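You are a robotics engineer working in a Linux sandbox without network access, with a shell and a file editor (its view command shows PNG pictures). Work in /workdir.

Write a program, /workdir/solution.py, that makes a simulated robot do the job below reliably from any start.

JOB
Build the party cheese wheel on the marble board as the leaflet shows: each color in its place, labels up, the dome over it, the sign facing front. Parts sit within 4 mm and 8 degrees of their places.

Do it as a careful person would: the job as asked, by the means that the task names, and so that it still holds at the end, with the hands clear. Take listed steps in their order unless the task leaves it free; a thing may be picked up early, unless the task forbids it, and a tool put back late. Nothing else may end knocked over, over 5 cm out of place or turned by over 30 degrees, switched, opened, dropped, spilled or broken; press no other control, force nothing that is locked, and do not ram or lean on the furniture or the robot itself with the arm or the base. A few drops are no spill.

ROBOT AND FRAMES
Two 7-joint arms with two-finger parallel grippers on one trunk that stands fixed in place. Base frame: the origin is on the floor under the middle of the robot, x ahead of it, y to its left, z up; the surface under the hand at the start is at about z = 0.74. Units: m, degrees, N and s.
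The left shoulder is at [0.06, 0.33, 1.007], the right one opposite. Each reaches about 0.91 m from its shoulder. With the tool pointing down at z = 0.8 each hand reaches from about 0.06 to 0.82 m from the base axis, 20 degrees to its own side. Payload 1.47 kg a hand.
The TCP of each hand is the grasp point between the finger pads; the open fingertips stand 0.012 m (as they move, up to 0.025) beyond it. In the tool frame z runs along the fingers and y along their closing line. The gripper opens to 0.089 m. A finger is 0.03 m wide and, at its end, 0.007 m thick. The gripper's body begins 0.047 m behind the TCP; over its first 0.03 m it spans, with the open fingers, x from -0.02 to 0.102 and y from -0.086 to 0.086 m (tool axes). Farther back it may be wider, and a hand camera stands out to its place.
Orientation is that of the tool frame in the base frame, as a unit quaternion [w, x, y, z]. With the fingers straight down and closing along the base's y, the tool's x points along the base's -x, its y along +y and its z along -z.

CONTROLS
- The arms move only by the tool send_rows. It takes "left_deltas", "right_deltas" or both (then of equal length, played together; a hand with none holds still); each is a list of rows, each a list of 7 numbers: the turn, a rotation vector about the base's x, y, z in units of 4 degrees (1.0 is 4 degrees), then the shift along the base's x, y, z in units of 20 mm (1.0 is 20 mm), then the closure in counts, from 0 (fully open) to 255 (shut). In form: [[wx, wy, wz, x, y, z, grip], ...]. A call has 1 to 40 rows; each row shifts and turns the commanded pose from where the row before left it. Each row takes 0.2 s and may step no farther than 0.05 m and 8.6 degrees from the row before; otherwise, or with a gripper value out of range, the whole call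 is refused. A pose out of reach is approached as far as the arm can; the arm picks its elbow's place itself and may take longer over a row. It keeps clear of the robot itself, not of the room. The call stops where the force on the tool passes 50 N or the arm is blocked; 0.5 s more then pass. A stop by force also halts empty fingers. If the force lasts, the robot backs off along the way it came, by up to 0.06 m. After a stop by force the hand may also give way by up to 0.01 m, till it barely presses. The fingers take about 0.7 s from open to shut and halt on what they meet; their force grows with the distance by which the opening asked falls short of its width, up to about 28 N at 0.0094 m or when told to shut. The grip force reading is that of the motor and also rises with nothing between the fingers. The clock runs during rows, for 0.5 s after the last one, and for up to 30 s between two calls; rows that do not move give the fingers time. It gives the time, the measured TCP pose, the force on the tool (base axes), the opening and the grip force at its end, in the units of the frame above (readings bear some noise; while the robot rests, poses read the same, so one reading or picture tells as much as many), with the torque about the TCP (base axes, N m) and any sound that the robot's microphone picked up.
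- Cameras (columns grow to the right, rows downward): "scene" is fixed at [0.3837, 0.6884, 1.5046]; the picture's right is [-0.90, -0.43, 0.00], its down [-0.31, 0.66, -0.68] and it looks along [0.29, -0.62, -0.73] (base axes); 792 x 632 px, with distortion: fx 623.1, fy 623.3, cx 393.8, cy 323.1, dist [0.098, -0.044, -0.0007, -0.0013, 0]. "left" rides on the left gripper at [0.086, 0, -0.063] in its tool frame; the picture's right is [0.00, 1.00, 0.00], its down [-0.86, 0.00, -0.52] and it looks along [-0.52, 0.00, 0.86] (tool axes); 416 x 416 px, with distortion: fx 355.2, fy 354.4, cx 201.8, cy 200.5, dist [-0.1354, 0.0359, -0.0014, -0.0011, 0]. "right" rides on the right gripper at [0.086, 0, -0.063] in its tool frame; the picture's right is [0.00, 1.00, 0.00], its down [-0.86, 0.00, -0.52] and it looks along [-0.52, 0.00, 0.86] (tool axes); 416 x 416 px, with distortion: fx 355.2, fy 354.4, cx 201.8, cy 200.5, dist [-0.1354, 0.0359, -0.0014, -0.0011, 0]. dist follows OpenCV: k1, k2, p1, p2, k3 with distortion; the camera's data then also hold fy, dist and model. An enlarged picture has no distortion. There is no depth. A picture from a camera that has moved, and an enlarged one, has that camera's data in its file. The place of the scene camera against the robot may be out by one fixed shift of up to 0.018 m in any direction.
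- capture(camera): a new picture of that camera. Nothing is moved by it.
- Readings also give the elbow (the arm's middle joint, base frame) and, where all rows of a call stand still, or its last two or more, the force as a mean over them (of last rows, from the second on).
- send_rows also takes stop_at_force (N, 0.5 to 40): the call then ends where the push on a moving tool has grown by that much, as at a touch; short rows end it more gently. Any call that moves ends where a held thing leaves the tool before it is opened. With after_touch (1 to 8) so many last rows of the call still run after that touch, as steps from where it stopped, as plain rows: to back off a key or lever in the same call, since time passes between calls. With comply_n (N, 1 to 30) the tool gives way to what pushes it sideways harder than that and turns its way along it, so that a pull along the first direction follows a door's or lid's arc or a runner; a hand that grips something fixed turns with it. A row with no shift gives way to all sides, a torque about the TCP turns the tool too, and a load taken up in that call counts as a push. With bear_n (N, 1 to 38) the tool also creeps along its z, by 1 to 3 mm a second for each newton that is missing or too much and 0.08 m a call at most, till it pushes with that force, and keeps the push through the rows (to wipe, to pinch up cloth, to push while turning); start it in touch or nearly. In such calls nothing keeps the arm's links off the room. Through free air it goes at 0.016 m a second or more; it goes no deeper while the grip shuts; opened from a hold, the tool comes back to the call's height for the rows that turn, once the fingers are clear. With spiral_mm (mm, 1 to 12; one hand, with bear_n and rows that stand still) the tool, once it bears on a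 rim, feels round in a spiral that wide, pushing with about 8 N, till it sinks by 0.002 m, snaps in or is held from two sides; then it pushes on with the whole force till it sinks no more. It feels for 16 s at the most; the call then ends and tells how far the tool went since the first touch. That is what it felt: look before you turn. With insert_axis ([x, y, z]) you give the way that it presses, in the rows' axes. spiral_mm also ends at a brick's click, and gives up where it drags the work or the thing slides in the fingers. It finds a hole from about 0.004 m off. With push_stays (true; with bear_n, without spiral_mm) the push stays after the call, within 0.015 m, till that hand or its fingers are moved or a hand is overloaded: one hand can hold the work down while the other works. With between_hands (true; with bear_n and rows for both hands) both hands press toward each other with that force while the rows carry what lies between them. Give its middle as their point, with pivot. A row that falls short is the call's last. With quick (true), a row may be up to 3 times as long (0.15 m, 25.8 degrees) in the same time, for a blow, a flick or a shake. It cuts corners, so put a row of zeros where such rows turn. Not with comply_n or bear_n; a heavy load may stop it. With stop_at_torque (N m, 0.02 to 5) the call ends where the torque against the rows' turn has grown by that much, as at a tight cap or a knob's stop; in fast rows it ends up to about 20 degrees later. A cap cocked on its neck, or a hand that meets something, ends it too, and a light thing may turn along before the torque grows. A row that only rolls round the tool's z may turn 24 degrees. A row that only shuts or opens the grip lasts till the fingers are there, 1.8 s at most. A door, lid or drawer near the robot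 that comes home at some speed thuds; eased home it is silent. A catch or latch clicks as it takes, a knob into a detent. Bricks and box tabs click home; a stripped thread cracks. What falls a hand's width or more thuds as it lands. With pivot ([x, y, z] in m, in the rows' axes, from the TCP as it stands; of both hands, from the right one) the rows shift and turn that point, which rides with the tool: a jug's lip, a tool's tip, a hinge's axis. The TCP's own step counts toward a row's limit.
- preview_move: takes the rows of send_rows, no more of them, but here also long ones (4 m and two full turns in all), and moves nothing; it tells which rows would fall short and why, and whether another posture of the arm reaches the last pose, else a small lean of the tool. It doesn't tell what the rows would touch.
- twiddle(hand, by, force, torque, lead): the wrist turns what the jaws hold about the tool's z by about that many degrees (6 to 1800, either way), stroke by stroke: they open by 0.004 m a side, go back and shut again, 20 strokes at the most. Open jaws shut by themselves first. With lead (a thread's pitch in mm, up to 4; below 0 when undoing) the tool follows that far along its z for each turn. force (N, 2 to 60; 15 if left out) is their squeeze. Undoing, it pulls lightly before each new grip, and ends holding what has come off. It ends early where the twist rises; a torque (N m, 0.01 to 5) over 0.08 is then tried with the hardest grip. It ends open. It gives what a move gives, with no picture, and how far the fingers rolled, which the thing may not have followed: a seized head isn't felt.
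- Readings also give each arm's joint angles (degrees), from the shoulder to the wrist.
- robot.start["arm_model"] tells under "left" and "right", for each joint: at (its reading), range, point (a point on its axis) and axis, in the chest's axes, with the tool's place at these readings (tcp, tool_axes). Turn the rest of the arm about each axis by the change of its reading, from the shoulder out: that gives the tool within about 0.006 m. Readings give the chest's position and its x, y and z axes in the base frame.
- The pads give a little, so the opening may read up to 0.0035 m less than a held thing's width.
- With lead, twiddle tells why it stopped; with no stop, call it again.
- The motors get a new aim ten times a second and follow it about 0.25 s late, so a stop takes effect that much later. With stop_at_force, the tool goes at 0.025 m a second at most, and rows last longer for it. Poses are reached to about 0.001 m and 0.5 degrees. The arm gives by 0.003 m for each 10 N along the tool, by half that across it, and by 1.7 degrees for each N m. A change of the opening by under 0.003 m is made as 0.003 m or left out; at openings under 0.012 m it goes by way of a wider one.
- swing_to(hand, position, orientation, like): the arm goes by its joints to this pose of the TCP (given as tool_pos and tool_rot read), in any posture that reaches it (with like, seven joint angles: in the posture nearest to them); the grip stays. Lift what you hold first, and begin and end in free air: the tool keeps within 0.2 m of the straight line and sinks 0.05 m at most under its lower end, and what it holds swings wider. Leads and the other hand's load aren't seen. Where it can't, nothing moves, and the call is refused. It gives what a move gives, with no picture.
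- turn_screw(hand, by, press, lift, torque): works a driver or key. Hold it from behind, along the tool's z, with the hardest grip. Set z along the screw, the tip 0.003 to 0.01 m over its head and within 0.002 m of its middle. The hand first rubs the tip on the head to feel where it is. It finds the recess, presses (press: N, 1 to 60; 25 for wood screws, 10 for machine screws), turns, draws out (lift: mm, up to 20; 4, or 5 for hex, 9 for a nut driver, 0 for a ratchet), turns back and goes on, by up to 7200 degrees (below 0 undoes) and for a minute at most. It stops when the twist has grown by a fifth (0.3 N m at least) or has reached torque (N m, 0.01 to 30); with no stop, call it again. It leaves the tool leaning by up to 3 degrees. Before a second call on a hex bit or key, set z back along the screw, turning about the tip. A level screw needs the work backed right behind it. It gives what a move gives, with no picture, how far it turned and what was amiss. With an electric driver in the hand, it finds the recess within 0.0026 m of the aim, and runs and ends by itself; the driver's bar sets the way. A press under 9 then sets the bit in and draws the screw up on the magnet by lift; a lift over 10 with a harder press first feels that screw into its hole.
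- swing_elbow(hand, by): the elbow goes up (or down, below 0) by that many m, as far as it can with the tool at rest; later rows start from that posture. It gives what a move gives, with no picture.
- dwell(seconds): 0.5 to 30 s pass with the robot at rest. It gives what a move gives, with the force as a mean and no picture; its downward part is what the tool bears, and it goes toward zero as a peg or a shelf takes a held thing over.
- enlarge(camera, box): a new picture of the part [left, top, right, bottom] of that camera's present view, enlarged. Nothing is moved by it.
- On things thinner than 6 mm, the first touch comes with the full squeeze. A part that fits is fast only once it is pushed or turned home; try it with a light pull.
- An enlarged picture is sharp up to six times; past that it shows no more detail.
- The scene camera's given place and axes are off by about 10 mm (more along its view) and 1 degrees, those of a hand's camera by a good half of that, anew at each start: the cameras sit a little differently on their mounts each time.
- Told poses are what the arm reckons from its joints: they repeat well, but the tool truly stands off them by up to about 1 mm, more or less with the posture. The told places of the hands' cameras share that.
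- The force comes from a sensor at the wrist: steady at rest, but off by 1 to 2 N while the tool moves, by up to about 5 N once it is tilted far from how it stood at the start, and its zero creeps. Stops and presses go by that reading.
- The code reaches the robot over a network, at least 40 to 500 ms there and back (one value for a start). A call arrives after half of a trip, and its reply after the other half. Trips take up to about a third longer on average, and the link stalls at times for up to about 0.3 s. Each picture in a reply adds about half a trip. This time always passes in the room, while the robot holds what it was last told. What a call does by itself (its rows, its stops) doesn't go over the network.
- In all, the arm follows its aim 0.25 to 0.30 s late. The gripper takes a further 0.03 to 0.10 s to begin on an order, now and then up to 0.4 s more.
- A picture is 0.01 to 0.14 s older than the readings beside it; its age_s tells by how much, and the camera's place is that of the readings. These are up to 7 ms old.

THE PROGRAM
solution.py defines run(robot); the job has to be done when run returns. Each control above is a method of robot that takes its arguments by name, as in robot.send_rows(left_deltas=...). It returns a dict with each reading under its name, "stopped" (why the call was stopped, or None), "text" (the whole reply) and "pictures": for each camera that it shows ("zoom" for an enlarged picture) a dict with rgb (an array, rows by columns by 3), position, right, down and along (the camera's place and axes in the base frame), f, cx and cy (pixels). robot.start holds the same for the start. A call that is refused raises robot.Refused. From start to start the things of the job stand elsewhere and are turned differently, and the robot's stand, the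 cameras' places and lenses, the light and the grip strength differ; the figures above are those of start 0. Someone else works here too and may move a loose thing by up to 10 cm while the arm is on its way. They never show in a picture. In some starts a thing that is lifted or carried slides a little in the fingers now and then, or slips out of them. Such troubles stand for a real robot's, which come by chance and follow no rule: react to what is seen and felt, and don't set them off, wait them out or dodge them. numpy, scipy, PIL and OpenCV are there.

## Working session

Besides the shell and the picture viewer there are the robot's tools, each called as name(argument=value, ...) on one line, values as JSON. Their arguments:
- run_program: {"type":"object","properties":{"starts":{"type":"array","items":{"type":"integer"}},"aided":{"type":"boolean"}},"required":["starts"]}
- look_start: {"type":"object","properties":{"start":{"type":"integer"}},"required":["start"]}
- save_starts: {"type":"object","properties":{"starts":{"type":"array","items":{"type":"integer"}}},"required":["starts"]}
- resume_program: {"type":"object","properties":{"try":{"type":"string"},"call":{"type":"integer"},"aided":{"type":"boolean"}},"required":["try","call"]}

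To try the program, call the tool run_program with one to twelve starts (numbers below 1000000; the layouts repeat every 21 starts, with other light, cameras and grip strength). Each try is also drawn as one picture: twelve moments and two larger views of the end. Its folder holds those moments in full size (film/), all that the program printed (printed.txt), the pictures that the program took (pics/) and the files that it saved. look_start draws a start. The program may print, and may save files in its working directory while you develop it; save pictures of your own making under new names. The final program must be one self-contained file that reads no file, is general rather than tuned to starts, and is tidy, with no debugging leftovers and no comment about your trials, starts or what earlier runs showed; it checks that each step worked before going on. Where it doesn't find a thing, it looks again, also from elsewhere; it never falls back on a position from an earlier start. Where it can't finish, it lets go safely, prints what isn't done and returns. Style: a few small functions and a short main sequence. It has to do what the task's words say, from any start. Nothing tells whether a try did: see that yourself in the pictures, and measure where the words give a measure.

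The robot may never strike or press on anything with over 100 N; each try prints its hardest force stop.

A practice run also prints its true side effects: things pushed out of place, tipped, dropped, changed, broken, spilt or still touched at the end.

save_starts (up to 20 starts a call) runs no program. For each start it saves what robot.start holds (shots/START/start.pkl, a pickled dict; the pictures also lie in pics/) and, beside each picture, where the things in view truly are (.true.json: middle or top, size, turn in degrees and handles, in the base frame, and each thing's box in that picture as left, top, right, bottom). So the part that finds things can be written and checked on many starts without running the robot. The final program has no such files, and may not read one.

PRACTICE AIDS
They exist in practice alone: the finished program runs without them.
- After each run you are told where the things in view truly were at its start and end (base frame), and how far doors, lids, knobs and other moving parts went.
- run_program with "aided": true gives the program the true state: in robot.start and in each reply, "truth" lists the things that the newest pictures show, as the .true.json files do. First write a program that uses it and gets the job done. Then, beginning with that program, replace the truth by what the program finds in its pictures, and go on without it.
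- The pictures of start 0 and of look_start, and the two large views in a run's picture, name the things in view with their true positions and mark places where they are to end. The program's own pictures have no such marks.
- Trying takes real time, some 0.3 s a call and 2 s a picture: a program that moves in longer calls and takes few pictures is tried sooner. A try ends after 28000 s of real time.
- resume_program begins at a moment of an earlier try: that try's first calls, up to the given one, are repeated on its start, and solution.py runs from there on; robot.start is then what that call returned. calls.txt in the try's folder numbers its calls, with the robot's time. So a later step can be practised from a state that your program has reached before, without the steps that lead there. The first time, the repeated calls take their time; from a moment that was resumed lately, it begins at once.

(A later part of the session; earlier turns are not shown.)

```bash
cd /workdir && wc -l src/*.py dev/*.py && cat src/1_geometry.py src/2_vision.py
```

```text
   182 src/1_geometry.py
   196 src/2_vision.py
   204 src/3_arm.py
    93 src/4_bench.py
   239 src/5_survey.py
   114 src/6_plan.py
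   220 src/7_handling.py
   115 dev/ba.py
    43 dev/base.py
    26 dev/cal1.py
    30 dev/cal2.py
    63 dev/dims.py
    13 dev/e1.py
    26 dev/e2.py
    49 dev/e3.py
    65 dev/e4.py
     6 dev/ed.py
    36 dev/geo.py
    65 dev/harness.py
    24 dev/logs.py
    14 dev/mont.py
    19 dev/notes.py
    22 dev/o1.py
     9 dev/o2.py
    36 dev/o3.py
    23 dev/o4.py
     9 dev/o5.py
    23 dev/o6.py
    23 dev/o7.py
    21 dev/o8.py
     9 dev/o9.py
    21 dev/ortho0.py
  1267 dev/sol.py
    24 dev/t_survey.py
     9 dev/v1.py
    10 dev/v2.py
  3348 total
"""Build the party cheese wheel on the marble board, in the order of the leaflet.

Every thing is known by its shape. The hand cameras are calibrated on the board, the shapes are
found in their pictures, and each part is looked at again before it is gripped, while it is held
and after it is let go. Poses are 4 x 4 matrices in the base frame; units are m and degrees.
"""
import functools
import itertools
from dataclasses import dataclass, field

import cv2
import numpy as np
from numpy.linalg import inv, norm
from scipy.optimize import least_squares, linear_sum_assignment
from scipy.spatial import ConvexHull
from scipy.spatial.transform import Rotation

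TABLE = 0.74
UP = np.array([0.0, 0.0, 1.0])


class Trouble(Exception):
    """A step did not work out, and has to be looked at anew."""


class GiveUp(Exception):
    """The job cannot be finished."""


# ---------------------------------------------------------------- poses

def frame(shift=(0, 0, 0), turn=(0, 0, 0)):
    pose = np.eye(4)
    pose[:3, :3] = Rotation.from_rotvec(np.asarray(turn, float), degrees=True).as_matrix()
    pose[:3, 3] = shift
    return pose


def level(x=0.0, y=0.0, z=0.0, yaw=0.0):
    c, s = np.cos(np.radians(yaw)), np.sin(np.radians(yaw))
    return np.array([[c, -s, 0, x], [s, c, 0, y], [0, 0, 1, z], [0, 0, 0, 1.0]])


def moved(pose, shift):
    return level(*shift) @ pose


def apply(pose, points):
    return points @ pose[:3, :3].T + pose[:3, 3]


def turn_between(a, b):
    """The rotation vector, in base axes, that turns pose a into pose b."""
    return Rotation.from_matrix(b[:3, :3] @ a[:3, :3].T).as_rotvec(degrees=True)


def gap(a, b):
    return norm(b[:3, 3] - a[:3, 3]), norm(turn_between(a, b))


def heading(pose):
    return np.degrees(np.arctan2(-pose[0, 1], pose[1, 1]))


def wrap(angle):
    return (angle + 180) % 360 - 180


def unit(vectors):
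    return vectors / np.maximum(norm(vectors, axis=-1, keepdims=True), 1e-12)


# ---------------------------------------------------------------- shapes

def box(xs, ys, zs):
    return np.array(list(itertools.product(xs, ys, zs)), float)


def flat(outline, z):
    return np.column_stack([outline, np.full(len(outline), z)])


def rectangle(x, y, length, width, z):
    return flat([x, y] + np.array([[-1, -1], [1, -1], [1, 1], [-1, 1], [-1, -1]]) * [length / 2, width / 2], z)


def arc(radius, z, half=180.0, steps=32):
    angles = np.radians(np.linspace(-half, half, steps + 1))
    return flat(radius * np.column_stack([np.cos(angles), np.sin(angles)]), z)


def lathe(*profile):
    return np.vstack([arc(radius, z)[1:] for radius, z in profile])


def drum(radius, bottom, top, rounding):
    shoulder = np.radians([0, 22.5, 45, 67.5, 90])
    return lathe((radius, bottom), *zip(radius - rounding * (1 - np.cos(shoulder)), top - rounding * (1 - np.sin(shoulder))))


def hull_edges(corners):
    """The edges of a convex solid: both ends, and the normals of the two faces that meet there."""
    hull = ConvexHull(corners)
    normals = hull.equations[:, :3]
    for i, others in enumerate(hull.neighbors):
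        for k, j in enumerate(others):
            if j > i and normals[i] @ normals[j] < 0.9995:
                yield *corners[np.delete(hull.simplices[i], k)], normals[i], normals[j]


def hull_planes(corners):
    return np.unique(ConvexHull(corners).equations.round(6), axis=0)


def sample_edges(edges, pitch):
    """Points along the edges, and the index of the edge that each lies on."""
    counts = [max(1, round(norm(edge[1] - edge[0]) / pitch)) for edge in edges]
    points = [a + np.outer((np.arange(n) + 0.5) / n, b - a) for (a, b, *_), n in zip(edges, counts)]
    return np.vstack(points), np.repeat(np.arange(len(edges)), counts)


class Shape:
    """Convex solids with lines marked on their tops. Clear solids hide nothing; unseen ones only take up room."""

    def __init__(self, solids, marks=(), clear=(), unseen=(), pitch=0.003):
        edges = [edge for solid in (*solids, *clear) for edge in hull_edges(solid)]
        lines = [(a, b, UP, UP) for mark in marks for a, b in zip(mark, mark[1:])]
        self.points, index = sample_edges(edges + lines, pitch)
        table = np.array(edges + lines)[index]
        self.tangents = unit(table[:, 1] - table[:, 0])
        self.normals = table[:, 2:]
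        self.sharp = (index >= len(edges)) | ((table[:, 2] * table[:, 3]).sum(1) < 0.87)
        self.opaque = [hull_planes(solid) for solid in solids]
        self.bulk = self.opaque + [hull_planes(solid) for solid in (*clear, *unseen)]
        self.corners = np.vstack([*solids, *clear, *unseen])
        skin = np.vstack([self.corners, sample_edges(edges, 0.008)[0]])
        self.skin = skin[np.unique((skin / 0.004).round(), axis=0, return_index=True)[1]]
        seen = np.vstack([*solids, *clear])
        self.middle = (seen.min(0) + seen.max(0)) / 2
        self.girth = np.sort(np.ptp(seen, axis=0))[0]
        self.radius = norm(seen - self.middle, axis=1).max()
        self.span = norm(self.corners - self.middle, axis=1).max()

    def distance(self, pose, points):
        """How far the points are from the shape, at the least; below zero inside it."""
        local = apply(inv(pose), points)
        far = norm(local - self.middle, axis=1) - self.span
        near = far < 0.05
        if near.any():
            far[near] = np.min([(local[near] @ p[:, :3].T + p[:, 3]).max(1) for p in self.bulk], axis=0)
        return far


def wedge_ring(z, inset=0.0):
    rind = arc(0.080 - inset, z, np.degrees(np.arcsin((0.0287 - 1.3 * inset) / (0.080 - inset))), 6)
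    return np.vstack([rind, box([0.028 + inset], np.array([-1, 1]) * (0.0095 - 0.67 * inset), [z])]) - [0.054, 0, 0]


def board_shape():
    """The board's origin lies under the middle of the wheel, with x toward the socket."""
    rounded = np.vstack([apply(level(0.0192 + 0.11 * x, 0.085 * y, 0, np.degrees(np.arctan2(y, x))), arc(0.02, z, 45, 4))
                         for x, y, z in box([-1, 1], [-1, 1], [0, 0.02])])
    spokes = [apply(level(yaw=22.5 + 45 * k), box([0.031, 0.078], [y], [0.029])) for k in range(8) for y in (-0.001, 0.001)]
    rings = [arc(0.0858, 0.032, steps=64), arc(0.0823, 0.032, steps=64), arc(0.0271, 0.028), arc(0.0244, 0.028)]
    return Shape([rounded, box([0.1075, 0.1395], [-0.018, 0.018], [0.02, 0.046])],
                 [rectangle(0.1235, 0, 0.0125, 0.0165, 0.046), rectangle(-0.1003, 0, 0.016, 0.1008, 0.0203), *spokes, *rings],
                 unseen=[lathe((0.086, 0.02), (0.086, 0.032))], pitch=0.005)


BOARD = board_shape()
LEAFLET = Shape([np.vstack([box([x], [-0.21, 0.21], [z]) for x, z in ((0, 0), (0.153, 0.265), (0.155, 0.264), (0.003, 0))])],
                unseen=[box([0.1, 0.195], [-0.21, 0.21], [0, 0.1])], pitch=0.01)
WEDGE = Shape([np.vstack([wedge_ring(0), wedge_ring(0.0397), wedge_ring(0.042, 0.0016)])],
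              [rectangle(0.0118, 0, 0.0112, 0.0303, 0.0422)])
JAR = Shape([lathe((0.022, 0), (0.022, 0.0625), (0.021, 0.0635))])
DOME = Shape([drum(0.015, 0.0917, 0.109, 0.003)], clear=[drum(0.0899, 0, 0.081, 0.0075)], pitch=0.008)
POST = Shape([box([-0.006, 0.006], [-0.008, 0.008], [0, 0.1]), box([-0.006, 0.006], [-0.016, 0.016], [0.1, 0.1155])],
             [box([x], [-0.016, 0.016], [0.1157]) for x in (-0.0031, 0.0031)])
SIGN = Shape([box([-0.0015, 0.0015], [-0.035, 0.035], [0, 0.058])])
BLOCK = Shape([box([-0.028, 0.028], [-0.07, 0.07], [0, 0.022])], [rectangle(0, 0.046, 0.014, 0.018, 0.0222)], pitch=0.005)
SIGN_IN_BLOCK = level(0.0006, -0.024, 0.010)
SIGN_IN_POST = level(z=0.104)


# ---------------------------------------------------------------- pictures

# How far a fit may shift (m) and turn (degrees) a shape along and about x, y and z.
ON_TABLE = (0.02, 0.02, 0.0002, 0.1, 0.1, 20)
ANY_WAY = (0.01, 0.01, 0.01, 5, 5, 10)
NEARLY = (0.002, 0.002, 0.001, 0.3, 0.3, 0.5)
IN_HAND = (0.005, 0.0008, 0.005, 1, 8, 1.5)


def hidden(points, eye, solids, swell):
    """Which points the solids, grown by swell, hide from the eye."""
    result = np.zeros(len(points), bool)
    for planes in solids:
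        height = points @ planes[:, :3].T + planes[:, 3] - swell
        slope = (eye - points) @ planes[:, :3].T
        crossing = -height / np.where(np.abs(slope) < 1e-12, 1e-12, slope)
        result |= np.where(slope < 0, crossing, 0).max(1).clip(0) < np.where(slope >= 0, crossing, 1).min(1).clip(max=1)
    return result


class View:
    """An undistorted picture, the true place of its camera, and what is known to block its sight."""

    def __init__(self, picture, mount, screens):
        axes = np.column_stack([picture["right"], picture["down"], picture["along"]])
        self.told = frame(picture["position"], Rotation.from_matrix(axes).as_rotvec(degrees=True))
        self.pose = self.told @ mount
        self.eye = self.pose[:3, 3]
        self.f, self.centre = picture["f"], np.array([picture["cx"], picture["cy"]])
        self.rgb = cv2.GaussianBlur(picture["rgb"].astype(np.float32), (0, 0), 0.8)
        self.size = np.array(self.rgb.shape[1::-1])
        self.screens = list(screens)
        self.tone = np.sqrt(self.rgb / max(self.rgb.mean(), 40.0) + 0.03)
        self.edges = self._edge_map()
        self.solid = self._not_table()

    def _edge_map(self):
        """Edge strength from 0 to 1, with twice the edge's direction as its phase."""
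        tone = cv2.GaussianBlur(self.tone, (0, 0), 0.7)
        slope = (cv2.Sobel(tone, cv2.CV_32F, 1, 0) + 1j * cv2.Sobel(tone, cv2.CV_32F, 0, 1)) / 8
        doubled = (slope ** 2).sum(2)
        return doubled / (np.abs(doubled) + 0.012 ** 2)

    def _not_table(self):
        """From 0 on the blue table top to 1 on everything else."""
        red, green, blue = np.moveaxis(self.rgb + 4, 2, 0)
        blueness = np.minimum((green - red) / (green + red), (blue - green) / (blue + green))
        table = (blueness > 0.05) & (green > 35)
        if table.mean() < 0.02:
            return np.ones_like(green)
        pale = (0.7 - blueness / np.median(blueness[table])) / 0.3
        dark = (0.65 - green / np.median(green[table])) / 0.15
        return np.maximum(pale, dark).clip(0, 1)

    def project(self, points):
        local = (points - self.eye) @ self.pose[:3, :3]
        return self.f * local[..., :2] / np.maximum(local[..., 2:], 1e-3) + self.centre

    def ground(self, pixels, z):
        rays = flat((pixels - self.centre) / self.f, 1) @ self.pose[:3, :3].T
        return self.eye + rays * (z - self.eye[2]) / np.minimum(rays[:, 2:], -0.05)

    def metres_per_pixel(self, points):
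        return np.maximum((points - self.eye) @ self.pose[:3, 2], 0.01) / self.f

    def sees(self, points):
        pixels = self.project(points)
        seen = ((pixels > 2) & (pixels < self.size - 3)).all(1)
        for shape, pose in self.screens:
            eye, local = apply(inv(pose), self.eye), apply(inv(pose), points)
            near = seen & (norm(np.cross(unit(local - eye), shape.middle - eye), axis=1) < shape.radius + 0.002)
            if near.any():
                seen[near] = ~hidden(local[near], eye, shape.opaque, 0.0008)
        return seen

    def at(self, image, pixels):
        x, y = np.moveaxis(np.clip(pixels + 0.5, 0, self.size - 1).astype(int), -1, 0)
        return image[y, x]

    def outline(self, shape, pose):
        """The shape's edge points in sight: places, pixels, outward normals, which of them lie on
        its silhouette, and what share they are of those that face the camera."""
        eye = apply(inv(pose), self.eye)
        facing = np.einsum("nkj,nj->nk", shape.normals, eye - shape.points) > 0
        rim = facing[:, 0] != facing[:, 1]
        index = np.flatnonzero(rim | (facing[:, 0] & shape.sharp))
        index = index[~hidden(shape.points[index], eye, shape.opaque, -1e-4)]
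        seen = self.sees(apply(pose, shape.points[index]))
        index = index[seen]
        points = apply(pose, shape.points[index])
        pixels = self.project(points)
        along = unit(self.project(points + 1e-4 * shape.tangents[index] @ pose[:3, :3].T) - pixels)
        outward = self.project(points + 1e-4 * shape.normals[index].sum(1) @ pose[:3, :3].T) - pixels
        normals = along[:, ::-1] * [1, -1]
        normals[(normals * outward).sum(1) < 0] *= -1
        return points, pixels, normals, rim[index], seen.sum() / max(len(seen), 1)

    def seek_edges(self, pixels, normals, window):
        """For each pixel, how far along its normal the likeliest edge lies, and how clear it is."""
        steps = np.arange(-np.ceil(window) - 1, np.ceil(window) + 1.1, 0.5)
        profile = 0
        for side in (-1.2, 0, 1.2):
            line = (pixels + side * normals[:, ::-1] * [1, -1])[:, None] + steps[:, None] * normals[:, None]
            profile += cv2.remap(self.tone, line.astype(np.float32), None, cv2.INTER_LINEAR, borderMode=cv2.BORDER_REPLICATE) / 3
        slope = norm(profile[:, 2:] - profile[:, :-2], axis=2)
        before, here, after, steps = slope[:, :-2], slope[:, 1:-1], slope[:, 2:], steps[2:-2]
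        merit = ((here >= before) & (here > after)) * np.sqrt(here) * np.exp(-(steps / window) ** 2)
        best = np.arange(len(pixels)), merit.argmax(1)
        fine = (before - after)[best] / np.minimum((before - 2 * here + after)[best], -1e-9) / 4
        return steps[best[1]] + fine.clip(-0.5, 0.5), (merit[best] > 0) * (here[best] / 0.02).clip(0, 1) ** 2


def rate(view, shape, pose, on_table=False, shifts=np.zeros((1, 2))):
    """How well the picture shows the shape there, up to 1, for each shift in pixels."""
    points, pixels, normals, rim, share = view.outline(shape, pose)
    if len(points) < 12 or share < (0.7 if on_table else 0.25 * (len(points) < 60)):
        return np.zeros(len(shifts))
    places = pixels + shifts[:, None]
    score = (view.at(view.edges, places) * (normals @ [1, -1j]) ** 2).real.mean(1)
    if on_table:
        step = normals[rim] * np.maximum(0.0014 / view.metres_per_pixel(points[rim]), 1.5)[:, None]
        contrast = view.at(view.solid, places[:, rim] - step) - view.at(view.solid, places[:, rim] + 2 * step)
        score = (score + contrast.mean(1)) / 2
    return score


def fit(views, shape, pose, slack, window=0.005, axes=np.eye(4)):
    """Move the shape, as far as the slack about the given axes allows, till its edges lie on those seen."""
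    pivot = moved(axes, apply(pose, shape.middle) - axes[:3, 3])
    scale = np.r_[slack[:3], np.radians(slack[3:])]
    total = np.zeros(6)
    for reach in np.geomspace(window, 0.0008, 6):
        rows = []
        for view in views:
            points, pixels, normals, _, _ = view.outline(shape, pose)
            if len(points) < 12:
                continue
            size = view.metres_per_pixel(points)
            offsets, clear = view.seek_edges(pixels, normals, max(2.0, reach / size.mean()))
            ray = -(normals * (pixels - view.centre)).sum(1) / view.f
            push = np.column_stack([normals, ray]) @ view.pose[:3, :3].T @ pivot[:3, :3]
            noise = np.maximum(max(reach / 4, 0.0002), 0.4 * size)
            rows.append(np.column_stack([push / noise[:, None], np.cross(apply(inv(pivot), points), push) / noise[:, None],
                                         offsets * size / noise, clear * min(1, 40 / len(points))]))
        if not rows:
            break
        jacobian, errors, trust = np.split(np.vstack(rows), [6, 7], axis=1)
        jacobian, step = jacobian * scale, np.zeros(6)
        for _ in range(6):
            weights = trust[:, 0] / (1 + (errors[:, 0] - jacobian @ step) ** 2 / 2)
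            step = np.linalg.solve(jacobian.T * weights @ jacobian + np.eye(6), jacobian.T @ (weights * errors[:, 0]) - total)
        total += step
        pose = pivot @ frame(step[:3] * scale[:3], step[3:] * slack[3:]) @ inv(pivot) @ pose
    return pose


def search(view, shape, poses, reach, slack=ON_TABLE, on_table=False, axes=np.eye(4)):
    """The best fit, and its score, of the shape at any of the poses, shifted level by up to reach."""
    middle = apply(poses[0], shape.middle)
    grid = flat(box(*[np.linspace(-reach, reach, 19)] * 2, [0])[:, :2], 0)
    shifts = view.project(middle + grid) - view.project(middle)
    scores = np.array([rate(view, shape, pose, on_table, shifts) for pose in poses])
    fits = [fit([view], shape, moved(poses[k], grid[scores[k].argmax()]), slack, max(0.004, reach / 5), axes)
            for k in np.argsort(-scores.max(1))[:3]]
    return max(((rate(view, shape, pose, on_table)[0], pose) for pose in fits), key=lambda found: found[0])


def spun(shape, rest, point, count):
    """The shape in a resting pose, with its middle over the point, turned every way."""
    middle = apply(rest, shape.middle)
    return [level(*point[:2], 0, yaw) @ moved(rest, [-middle[0], -middle[1], 0]) for yaw in np.arange(count) * 360 / count]


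def blobs(view):
    """The pixels in the middle of whatever stands on the table, thickest first, with their thickness."""
    count, labels, stats, _ = cv2.connectedComponentsWithStats((view.solid < 0.5).astype(np.uint8))
    large = [k for k in range(1, count) if stats[k, cv2.CC_STAT_AREA] > 0.02 * labels.size]
    if not large:
        return
    top = np.zeros(labels.shape, np.uint8)
    cv2.fillConvexPoly(top, cv2.convexHull(cv2.findNonZero(np.isin(labels, large).astype(np.uint8))), 1)
    depth = cv2.distanceTransform(np.pad(top & (view.solid >= 0.5), 1), cv2.DIST_L2, 5)[1:-1, 1:-1]
    ridge = np.where(depth >= cv2.dilate(depth, np.ones((3, 3))) - 0.5, depth, 0)
    while ridge.max() > 1.5:
        pixel = np.array(np.unravel_index(ridge.argmax(), ridge.shape)[::-1])
        size = view.metres_per_pixel(view.ground(pixel[None], TABLE + 0.03))[0]
        yield pixel, 2 * ridge.max() * size
        cv2.circle(ridge, pixel.tolist(), int(max(0.018 / size, 0.8 * ridge.max())), 0, -1)


def colours(view, pose, points):
    """The colours at those of a thing's points that are in sight."""
    points = apply(pose, points)
    return view.at(view.rgb, view.project(points[view.sees(points)]))
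```

```bash
cd /workdir && cat src/3_arm.py src/4_bench.py
```

```text
# ---------------------------------------------------------------- arms

DOWN = frame(turn=(0, 180, 0))
CAMERA = frame((0.086, 0, -0.063), (0, -31.2, 0)) @ level(yaw=90)
SHOULDER = {"left": np.array([0.06, 0.33, 1.007]), "right": np.array([0.06, -0.33, 1.007])}
UPPER_ARM, FOREARM, WRIST_OFFSET, TOOL_LENGTH = 0.2977, 0.3512, 0.076, 0.247
REACH = 0.638
OPEN = 0.089


def fingertip(opening):
    """How far the fingertips stand beyond the TCP."""
    return np.interp(opening, [0, 0.03, 0.051, 0.061, OPEN], [0.0246, 0.025, 0.0228, 0.0207, 0.012])


class Gripper:
    """The hand at one opening: the shape that its camera sees, and points with the room they need."""
    made = {}

    def __init__(self, opening):
        half, tip = opening / 2, fingertip(opening)
        pad = np.vstack([box([-0.015, 0.015], [half, half + 0.007], [tip - 0.04, tip - 0.003]),
                         box([-0.012, 0.012], [half, half + 0.007], [tip])])
        back = box([-0.011, 0.011], [half + 0.002, half + 0.0135], [tip - 0.048, tip - 0.01])
        link = np.vstack([box([-0.016, 0.016], [half, half + 0.02], [tip - 0.04]), box([-0.016, 0.016], [0.01], [-0.06]),
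                          box([-0.012, 0.012], [0.052 + 0.77 * half], [-0.053 - 0.35 * half])])
        fingers = [solid * [1, side, 1] for solid in (pad, back, link) for side in (1, -1)]
        body = [box([-0.024, 0.024], [-0.052, 0.052], [-0.15, -0.05]), box([0.066, 0.106], [-0.016, 0.016], [-0.11, -0.062]),
                box([-0.056, -0.024], [-0.02, 0.02], [-0.128, -0.088]), box([-0.04, 0.04], [-0.04, 0.04], [-0.29, -0.15])]
        self.shape = Shape(fingers, unseen=body, pitch=0.02)
        parts = [(fingers[:4], 0.004, 0.0), (fingers[4:], 0.012, 0.003), (body, 0.012, 0.01)]
        points = [sample_edges([e for solid in solids for e in hull_edges(solid)], pitch)[0] for solids, pitch, _ in parts]
        self.points = np.vstack(points)
        self.room = np.repeat([room for _, _, room in parts], [len(p) for p in points])

    @classmethod
    def at(cls, opening):
        key = int(round(1000 * min(max(opening, 0), OPEN)))
        if key not in cls.made:
            cls.made[key] = cls(key / 1000)
        return cls.made[key]


def wrist(hand, poses):
    """Where tool poses put the wrist, from the shoulder, and how far they twist the last joint."""
    x, z = poses[..., :3, 0], poses[..., :3, 2]
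    flange = poses[..., :3, 3] - TOOL_LENGTH * z - SHOULDER[hand]
    out = unit(flange - (flange * z).sum(-1, keepdims=True) * z)
    return flange - WRIST_OFFSET * out, np.degrees(np.arctan2((np.cross(out, x) * z).sum(-1), (out * x).sum(-1)))


def strain(hand, poses):
    """How awkward tool poses are for an arm; infinite where it should not go."""
    place, twist = wrist(hand, poses)
    stretch, across = norm(place, axis=-1), norm(place[..., :2], axis=-1)
    able = (stretch < REACH) & (across > 0.15) & (place[..., 0] > 0.03) & (np.abs(twist) < 160) & (poses[..., 2, 2] < -0.4)
    cost = ((stretch - 0.57).clip(0) / 0.05) ** 2 + ((np.abs(twist) - 120).clip(0) / 30) ** 2 + ((0.25 - across).clip(0) / 0.08) ** 2
    return np.where(able, cost, np.inf)


def elbow_up(hand, pose):
    """Joint angles near those that reach the pose with the elbow on top."""
    place, twist = wrist(hand, pose)
    stretch, across = min(norm(place), UPPER_ARM + FOREARM - 1e-4), norm(place[:2])
    upper, lower = (np.degrees(np.arccos((a * a + stretch ** 2 - b * b) / (2 * a * stretch)))
                    for a, b in ((UPPER_ARM, FOREARM), (FOREARM, UPPER_ARM)))
    shoulder, elbow = np.degrees(np.arctan2(across, place[2])) - upper - 10.2, upper + lower + 22.9
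    pitch = np.degrees(np.arctan2(pose[:2, 2] @ place[:2] / across, pose[2, 2])) % 360
    side = 1 if hand == "right" else -1
    return [side * np.degrees(np.arctan2(place[1], place[0])), shoulder, 0, elbow, 0, pitch - shoulder - elbow, side * twist]


def drawn_in(hand, pose):
    """The pose, shifted level by as little as brings it comfortably into reach."""
    for _ in range(40):
        place, _ = wrist(hand, pose)
        sign = int(norm(place[:2]) < 0.14) - int(norm(place) > REACH)
        if not sign:
            break
        pose = moved(pose, 0.005 * sign * unit(place * [1, 1, 0]))
    return pose


def line(hand, start, end):
    """Poses on the way from start to end, turning the way round that the wrist allows."""
    yaw = wrap(heading(end) - heading(start))
    tilt = turn_between(start, level(yaw=-yaw) @ end)
    ways = []
    for spin in (yaw, yaw - np.copysign(360, yaw)):
        count = int(max(gap(start, end)[0] / 0.015, np.hypot(spin, norm(tilt)) / 7)) + 1
        way = [level(*(start[:3, 3] + t * (end - start)[:3, 3]), spin * t) @ frame(turn=tilt * t) @ moved(start, -start[:3, 3])
               for t in np.linspace(0, 1, count + 1)]
        if np.abs(np.diff(wrist(hand, np.array(way))[1])).max() < 180:
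            return way[1:]
        ways.append(way[1:])
    return ways[0]


class Arm:
    """One arm, its gripper and its camera. The grip is the tool's pose in the frame of the load."""

    def __init__(self, robot, hand):
        self.robot, self.hand, self.state = robot, hand, robot.start
        self.closure = 0.0
        self.load = self.grip = self.width = None
        self.mount = np.eye(4)
        self.home = level(0.42, 1.4 * SHOULDER[hand][1], 1.06, 180) @ DOWN

    @property
    def pose(self):
        w, x, y, z = self.state[self.hand + "_tool_rot"]
        return frame(self.state[self.hand + "_tool_pos"], Rotation.from_quat([x, y, z, w]).as_rotvec(degrees=True))

    @property
    def opening(self):
        return self.state[self.hand + "_width"]

    @property
    def holds(self):
        return self.load is not None and self.opening > self.width - 0.006

    def send(self, steps, **options):
        """Play steps of (turn, shift); tell whether they ran to their end."""
        rows = [[*map(float, np.r_[turn] / 4), *map(float, np.r_[shift] / 0.02), self.closure] for turn, shift in steps]
        self.state = self.robot.send_rows(**{self.hand + "_deltas": rows}, **options)
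        return not self.state["stopped"]

    def rest(self, rows=2, **options):
        return self.send([(np.zeros(3), np.zeros(3))] * rows, **options)

    def set_opening(self, opening):
        self.closure = float(np.clip(255 * (1 - opening / OPEN), 0, 255))
        self.rest(1)

    def shift_to(self, pose, step=0.012, **options):
        """A short, straight move; tell whether it ran to its end."""
        start = self.pose
        distance, angle = gap(start, pose)
        count = min(int(max(distance / step, angle / 6)) + 1, 38)
        piece = turn_between(start, pose) / count, (pose - start)[:3, 3] / count
        return self.send([piece] * count + [(np.zeros(3), np.zeros(3))] * 2, **options)

    def aim(self, pose, point):
        """Shift to a pose, and then finely, till a point that rides on the tool is where that pose puts it."""
        arrived = self.shift_to(pose)
        for _ in range(3):
            error = apply(pose, point) - apply(self.pose, point)
            if not arrived or norm(error) < 0.00025:
                break
            arrived = self.shift_to(moved(self.pose, error))
        if not arrived:
            raise Trouble("the hand was stopped")

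    def lower(self, depth):
        """Go straight down; tell whether that went without a touch."""
        return self.shift_to(moved(self.pose, -depth * UP), 0.005, stop_at_force=5)

    def rise(self, height):
        if not self.shift_to(moved(self.pose, height * UP)):
            raise Trouble("the hand was stopped as it rose")

    def swing(self, pose):
        x, y, z, w = Rotation.from_matrix(pose[:3, :3]).as_quat().tolist()
        self.state = self.robot.swing_to(hand=self.hand, position=pose[:3, 3].tolist(), orientation=[w, x, y, z],
                                         like=[float(angle) for angle in elbow_up(self.hand, pose)])
        return not self.state["stopped"]

    def follow(self, legs):
        """Go along lists of poses, in swings so short that they keep to them."""
        for leg in legs:
            for piece in np.array_split(np.array(leg), -(-len(leg) // 8)):
                try:
                    arrived = self.swing(piece[-1])
                except self.robot.Refused:
                    arrived = self.shift_to(piece[-1], 0.03)
                if not arrived:
                    raise Trouble("the arm was stopped on its way")
        self.rest()

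    def picture(self, target=None, radius=0.0):
        """What the camera sees, enlarged to the given radius round a target if there is one."""
        left = top = 0.0
        side = 416.0
        if target is not None:
            local = apply(inv(self.pose @ CAMERA @ self.mount), target)
            lens = self.robot.start["pictures"][self.hand]
            ray, depth = local[:2] / max(local[2], 0.03), max(local[2], 0.03)
            middle = lens["f"] * ray / (1 - lens["dist"][0] * ray @ ray) + [lens["cx"], lens["cy"]]
            side = np.clip(2 * lens["f"] * radius / depth, 70, 416)
            left, top = np.clip(middle - side / 2, 0, 416 - side)
        reply = self.robot.enlarge(camera=self.hand, box=[int(v) for v in (left, top, left + side, top + side)])
        return View(reply["pictures"]["zoom"], self.mount, [(Gripper.at(self.opening).shape, self.pose)])


def viewpoints(hand, target, distance, roll=0.0, bearing=0.0, slants=range(0, 60, 8)):
    """Tool poses whose camera faces the target from ever more aslant, as far as they are in reach."""
    x, y = (target - SHOULDER[hand])[:2]
    for slant in slants:
        aim = level(*target, np.degrees(np.arctan2(y, x)) + bearing) @ frame(turn=(0, -slant, 0)) @ level(yaw=180 + roll)
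        pose = aim @ DOWN @ level(z=-distance, yaw=90) @ inv(CAMERA)
        if strain(hand, pose) < 1.5:
            yield pose


# ---------------------------------------------------------------- the table and the ways over it

@dataclass(eq=False)
class Thing:
    name: str
    shape: Shape
    pose: np.ndarray
    tints: list = field(default_factory=list)

    @property
    def middle(self):
        return apply(self.pose, self.shape.middle)

    @property
    def upright(self):
        return self.pose[2, 2] > 0.95


class Bench:
    """The arms, and the things that are known to be on the table."""

    def __init__(self, robot):
        self.arms = [Arm(robot, "left"), Arm(robot, "right")]
        self.things = []
        self.last_seen = {}

    def get(self, name):
        return next((thing for thing in self.things if thing.name == name), None)

    def forget(self, *things):
        self.last_seen.update({thing.name: thing.middle for thing in things if thing})
        self.things = [thing for thing in self.things if thing not in things]

    def nearest_arm(self, point):
        return self.arms[int(point[1] < 0)]

    def screened(self, view, but=None):
        """The view, with all known things but one as blocks to its sight."""
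        view.screens[1:] = [(thing.shape, thing.pose) for thing in self.things if thing is not but]
        return view

    def clearance(self, tool, opening, load=None, grip=None):
        """The room round the hand at a tool pose, leaving out the load; with a grip, also round the load."""
        hand = Gripper.at(opening)
        points, room = apply(tool, hand.points), hand.room
        if grip is not None:
            points = np.vstack([points, apply(tool @ inv(grip), load.shape.skin)])
            room = np.r_[room, np.zeros(len(load.shape.skin))]
        gaps = [(points[:, 2] - TABLE - room).min()]
        for thing in self.things:
            if thing is not load and norm(points - thing.middle, axis=1).min() < thing.shape.span + 0.05:
                gaps.append((thing.shape.distance(thing.pose, points) - room).min())
                gaps.append(hand.shape.distance(tool, apply(thing.pose, thing.shape.skin)).min())
        return min(gaps)

    def is_clear(self, arm, tool):
        return self.clearance(tool, arm.opening, arm.load, arm.grip) > 0.012

    def way(self, arm, goal):
        """The lowest clear way to a tool pose: up, across and down."""
        start = arm.pose
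        for height in np.arange(min(start[2, 3], goal[2, 3]), 1.2, 0.015):
            ends = [moved(pose, UP * max(0, height - pose[2, 3])) for pose in (start, goal)]
            across = [drawn_in(arm.hand, pose) for pose in line(arm.hand, *ends)]
            if all(self.is_clear(arm, pose) for pose in across[:-1]):
                legs = line(arm.hand, start, ends[0]), across, line(arm.hand, across[-1], goal)
                return [leg for leg, begin in zip(legs, (start, ends[0], across[-1])) if norm(gap(begin, leg[-1])) > 0.002]
        raise Trouble("there is no clear way for the arm")

    def park(self, arm):
        if gap(arm.pose, arm.home)[0] > 0.02:
            arm.follow(self.way(arm, arm.home))

    def go(self, arm, goal):
        """Take an arm to a tool pose, with the other one out of its way."""
        self.park(self.arms[1 - self.arms.index(arm)])
        arm.follow(self.way(arm, goal))

    def face(self, arm, target, distance, **how):
        """Aim the camera at the target; tell whether there was a pose for that."""
        for pose in viewpoints(arm.hand, target, distance, **how):
            if self.clearance(pose, arm.opening) > 0.03:
                self.go(arm, pose)
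                return True
        return False

    def overlook(self, arm, x, y):
        """A picture from high above a place."""
        bearing = np.degrees(np.arctan2(y - SHOULDER[arm.hand][1], x - SHOULDER[arm.hand][0]))
        self.go(arm, drawn_in(arm.hand, level(x, y, TABLE + 0.44, 180 + bearing) @ DOWN @ level(yaw=90) @ inv(CAMERA)))
        return arm.picture()
```

```bash
cd /workdir && cat src/5_survey.py
```

```text
# ---------------------------------------------------------------- finding things

# The cheeses in the leaflet's order: the pocket's angle from the socket, and the top's colour against the label's.
CHEESES = {"swiss": (45, (0.79, 0.62, 0.12)), "pepper": (0, (0.03, 0.03, 0.03)), "cheddar": (-45, (0.74, 0.25, 0.03)),
           "sage": (-90, (0.14, 0.27, 0.11)), "brie": (-135, (0.72, 0.72, 0.73)), "edam": (180, (0.55, 0.01, 0.02)),
           "smoked": (135, (0.25, 0.11, 0.06)), "wine": (90, (0.12, 0.04, 0.13))}
PARTS = {**dict.fromkeys(CHEESES, WEDGE), "jar": JAR, "dome": DOME, "post": POST, "sign": SIGN}
LOOKOUTS = [(0.74, 0.34), (0.44, 0.32), (0.44, 0), (0.74, 0), (0.74, -0.32), (0.44, -0.3),
            (0.6, -0.46), (0.84, -0.45), (0.58, -0.16), (0.58, 0.17), (0.6, 0.5), (0.84, 0.47)]
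JAR_LABEL = 125


def lying(shape, down):
    """The pose in which a shape rests on the table with this direction of its own pointing down."""
    axis = np.cross(down, -UP) if abs(down[2]) < 1 else np.array([1.0, 0, 0])
    pose = frame(turn=unit(axis) * np.degrees(np.arccos(-unit(np.array(down, float))[2])))
    return moved(pose, UP * (TABLE - apply(pose, shape.corners)[:, 2].min()))


RESTS = {shape: [lying(shape, down) for down in downs] for shape, downs in {
    WEDGE: [(0, 0, -1), (0, 0, 1), (-0.383, 0.924, 0), (-0.383, -0.924, 0), (1, 0, 0), (-1, 0, 0)],
    JAR: [(0, 0, -1), (0, 0, 1), (1, 0, 0)], DOME: [(0, 0, -1)], BLOCK: [(0, 0, -1)],
    POST: [(0, 0, -1), (1, 0, 0), (0, 0.997, -0.08)], SIGN: [(1, 0, 0), (-1, 0, 0)]}.items()}


def find_board(bench, arm):
    for x, y in ((0.62, -0.04), (0.55, 0.1), (0.55, -0.2), (0.45, 0)):
        view = bench.overlook(arm, x, y)
        for pixel, _ in itertools.islice(blobs(view), 4):
            poses = spun(BOARD, level(z=TABLE), view.ground(pixel[None], TABLE + 0.02)[0], 36)
            score, pose = search(view, BOARD, poses, 0.045, ANY_WAY)
            if score > 0.55:
                bench.forget(bench.get("board"))
                bench.things.append(Thing("board", BOARD, level(*pose[:2, 3], TABLE, heading(pose))))
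                return
    raise GiveUp("the board was not found")


def find_leaflet(bench, arm):
    """The leaflet stands behind the board."""
    behind = [bench.get("board").pose @ level(0.215, 0, 0, yaw) for yaw in range(-12, 13, 3)]
    for distance in (0.55, 0.62, 0.48):
        if bench.face(arm, apply(behind[4], LEAFLET.middle * [0.6, 0, 0.6]), distance, slants=range(32, 60, 8)):
            score, pose = search(arm.picture(), LEAFLET, behind, 0.06)
            note("leaflet", score, pose)
            if score > 0.5:
                bench.things.append(Thing("leaflet", LEAFLET, pose))
                return
    raise GiveUp("the leaflet was not found")


def calibrate(bench, arm):
    """Find how the camera sits on the hand, from views of the board from several sides; tell whether they agree."""
    board, marks, sightings = bench.get("board"), BOARD.skin[::5], []
    for distance, roll in ((0.32, 0), (0.34, 100), (0.28, 30), (0.34, -100)):
        if bench.face(arm, board.middle, distance, roll=roll):
            view = arm.picture(board.middle, 0.18)
            score, pose = search(view, BOARD, [board.pose], 0.027, ANY_WAY)
            if score > 0.55:
                sightings.append((view.told, apply(inv(view.pose) @ fit([view], BOARD, pose, ANY_WAY, 0.002), marks)))

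    def misfit(values):
        mount, place = frame(values[:3], values[3:6]), level(*values[6:8], TABLE, values[8])
        pairs = [(apply(inv(told @ mount) @ place, marks), seen) for told, seen in sightings]
        angles = np.array([a[:, :2] / a[:, 2:] - b[:, :2] / b[:, 2:] for a, b in pairs])
        return np.r_[angles.ravel() / 0.01, values[:3] / 0.008, values[3:6] / 0.5]

    if len(sightings) < 3:
        return False
    result = least_squares(misfit, np.r_[np.zeros(6), board.pose[:2, 3], heading(board.pose)], x_scale="jac")
    note("mount", arm.hand, len(sightings), result.x, result.fun.std())
    if result.fun.std() > 0.5:
        return False
    arm.mount, board.pose = frame(result.x[:3], result.x[3:6]), level(*result.x[6:8], TABLE, result.x[8])
    return True


def get_ready(bench):
    """Find the board and the leaflet, and calibrate both cameras."""
    for arm in bench.arms:
        bench.park(arm)
    find_board(bench, bench.arms[1])
    for arm in bench.arms[::-1]:
        if not calibrate(bench, arm):
            find_board(bench, arm)
            if not calibrate(bench, arm):
                raise GiveUp(f"the {arm.hand} camera could not be calibrated")
    find_leaflet(bench, bench.arms[0])


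def note_tint(view, wedge):
    """Keep the colour of a wedge's top, in linear light and against the white of its label."""
    top = box(np.linspace(-0.02, 0.003, 10), np.linspace(-1, 1, 9), [0.042])
    top[:, 1] *= 0.0157 + 0.41 * top[:, 0]
    top, label = (colours(view, wedge.pose, points) for points in
                  (top, box(np.linspace(0.0075, 0.016, 7), np.linspace(-0.014, 0.014, 15), [0.042])))
    if len(top) > 50 and len(label) > 60 and unit(view.eye - wedge.middle) @ wedge.pose[:3, 2] > 0.4:
        wedge.tints.append((top[np.argsort(top.sum(1))[6:22]].mean(0) / label[np.argsort(-label.sum(1))[:25]].mean(0)) ** 2.2)


def name_wedges(bench):
    """Give each cheese's name to the wedge whose colour suits it best. A sheen adds white to a colour."""
    wedges = [thing for thing in bench.things if thing.shape is WEDGE]
    misfits = np.full((len(wedges), len(CHEESES)), 0.15)
    for misfit, wedge in zip(misfits, wedges):
        wedge.name = "wedge"
        if wedge.tints:
            excess = min(wedge.tints, key=sum) - np.array([colour for _, colour in CHEESES.values()])
            sheen = excess.mean(1).clip(0)
            misfit[:] = norm(excess - sheen[:, None], axis=1) + 0.15 * sheen
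    for row, column in zip(*linear_sum_assignment(misfits)):
        if misfits[row, column] < misfits[row].min() + 0.1:
            wedges[row].name = list(CHEESES)[column]


def turn_sign_by_its_writing(view, sign):
    """Make the sign's x point away from its written side."""
    sight = unit(view.eye - sign.middle) @ sign.pose[:3, 0]
    face = colours(view, sign.pose, box([0.0015 * np.sign(sight)], np.linspace(-0.028, 0.028, 30), np.linspace(0.015, 0.052, 20)))
    if abs(sight) > 0.2 and len(face) > 300:
        ink = (face[:, 0] < 0.7 * np.percentile(face[:, 0], 75)).mean()
        note("ink", sight, ink)
        if (ink > 0.05) != (sight < 0):
            sign.pose = sign.pose @ level(yaw=180)


def turn_jar_by_its_label(bench, jar):
    """Look at the jar from three sides, and make its x point to the middle of its label."""
    arm, angles = bench.nearest_arm(jar.middle), np.arange(0, 360, 2)
    outward = flat(np.column_stack([np.cos(np.radians(angles)), np.sin(np.radians(angles))]), 0)
    white, weight = np.zeros(len(angles)), np.zeros(len(angles))
    for bearing in (-60, 0, 60):
        if bench.face(arm, jar.middle, 0.28, bearing=bearing, roll=-bearing / 2, slants=(36, 44, 28, 52)):
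            view = locate(bench, arm, jar)
            band = apply(level(*jar.pose[:3, 3]), 0.0222 * outward + np.linspace(0.025, 0.037, 7)[:, None, None] * UP)
            facing = (unit((view.eye - band[0]) * [1, 1, 0]) * outward).sum(1)
            seen = (facing > 0.3) * view.sees(band[0]) * view.sees(band[-1]) * facing
            shade = np.percentile(view.at(view.rgb, view.project(band))[..., 1], 80, axis=0)
            white += seen * shade / np.median(colours(view, jar.pose, arc(0.012, 0.0635))[:, 1])
            weight += seen
            note("jarband", bearing, (shade * (seen > 0))[::3].round().astype(int).tolist(), np.median(colours(view, jar.pose, arc(0.012, 0.0635)), axis=0))
    white = np.where(weight > 0, white / np.maximum(weight, 1e-9), np.nan)
    votes = np.nan_to_num(np.clip(white - np.nanmean(np.nanpercentile(white, [10, 90])), -0.2, 0.2))
    match = np.clip(JAR_LABEL / 2 - np.abs(wrap(angles[:, None] - angles)), -4, 4) @ votes
    jar.pose = level(*jar.pose[:3, 3], angles[match.argmax()])
    note("jar label", jar.pose)


def lacking(bench):
    names = {thing.name for thing in bench.things}
    return [name for name in PARTS if name not in names]


def is_known(bench, view, pixel):
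    """Whether the pixel shows the fingers or a known thing."""
    point = view.ground(pixel[None], TABLE + 0.001)
    fingers, tool = view.screens[0]
    bodies = [(fingers.opaque, tool)] + [(thing.shape.bulk, thing.pose) for thing in bench.things]
    return any(hidden(apply(inv(pose), point), apply(inv(pose), view.eye), solids, 0.004)[0] for solids, pose in bodies)


def identify(view, point, fallen):
    """The shape that best explains what a picture shows in line with a point: score, shape and pose."""
    pixel, found = view.project(point)[None], []
    for shape, rests in RESTS.items():
        for rest in rests if fallen else rests[:shape is not SIGN]:
            count = 1 if shape in (JAR, DOME) and abs(rest[2, 2]) > 0.9 else 24
            poses = spun(shape, rest, view.ground(pixel, apply(rest, shape.middle)[2])[0], count)
            score, pose = search(view, shape, poses, min(0.012 + 0.4 * shape.radius, 0.045), on_table=True)
            found.append((score, shape, pose))
    return max(found, key=lambda candidate: candidate[0])


def take_in(bench, view, shape, pose):
    """Add a thing that has been found, in place of an older sighting of it."""
    name = {WEDGE: "wedge", BLOCK: "block"}.get(shape) or next(name for name in PARTS if PARTS[name] is shape)
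    thing = Thing(name, shape, pose)
    bench.forget(bench.get(name) if shape is not WEDGE else None)
    bench.things.append(thing)
    if shape is WEDGE:
        note_tint(view, thing)
    elif shape is SIGN:
        turn_sign_by_its_writing(view, thing)
    elif shape is BLOCK and not bench.get("sign"):
        score, pose = search(bench.screened(view), SIGN, [pose @ SIGN_IN_BLOCK], 0.008, NEARLY)
        note("sign in block", score)
        if score > 0.45:
            take_in(bench, view, SIGN, pose)


def scan(bench, x, y, fallen):
    """Look down on a place, and closer at whatever is new there."""
    arm = bench.nearest_arm((x, y))
    view = bench.overlook(arm, x, y)
    for pixel, thickness in itertools.islice(blobs(view), 80):
        if thickness > 0.008 and (np.abs(pixel - view.size / 2) < 0.45 * view.size).all() and not is_known(bench, view, pixel):
            point = view.ground(pixel[None], TABLE + 0.03)[0]
            if identify(view, point, fallen)[0] > 0.4:
                close = bench.screened(arm.picture(point, 0.075 + 0.3 * thickness))
                score, shape, pose = identify(close, point, fallen)
                note("identified", point, thickness, score, shape, pose)
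                if score > 0.6:
                    take_in(bench, close, shape, pose)
    for thing in bench.things:
        if thing.shape is WEDGE and rate(bench.screened(view, thing), WEDGE, thing.pose)[0] > 0.5:
            note_tint(view, thing)
    name_wedges(bench)


def survey(bench):
    """Look over the whole table, and from further places for what is still lacking."""
    for count, (x, y) in enumerate(LOOKOUTS):
        if count < 6 or lacking(bench):
            scan(bench, x, y + bench.get("board").pose[1, 3], fallen=False)


def look_for(bench, name, near):
    """Look for a lost part, however it may lie, beginning near a point."""
    places = [(x, y + bench.get("board").pose[1, 3]) for x, y in LOOKOUTS]
    for x, y in [near[:2], *sorted(places, key=lambda place: norm(place - near[:2]))]:
        scan(bench, x, y, fallen=True)
        if bench.get(name):
            return
    raise GiveUp(f"the {name} was not found")


def locate(bench, arm, thing):
    """Measure a thing anew in a picture from where the hand is, and return that picture."""
    view = bench.screened(arm.picture(thing.middle, thing.shape.radius + 0.02), thing)
    poses = [thing.pose @ level(yaw=yaw) for yaw in ((0,) if thing.shape in (JAR, DOME) else (0, -12, 12))]
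    score, pose = search(view, thing.shape, poses, 0.012)
    note("locate", thing, score, pose)
    if score < 0.45:
        bench.forget(thing, bench.get("block") if thing.shape is SIGN else None)
        raise Trouble("it is no longer where it was")
    thing.pose = level(*pose[:3, 3], heading(thing.pose)) if thing.shape in (JAR, DOME) and thing.upright else pose
    return view
```

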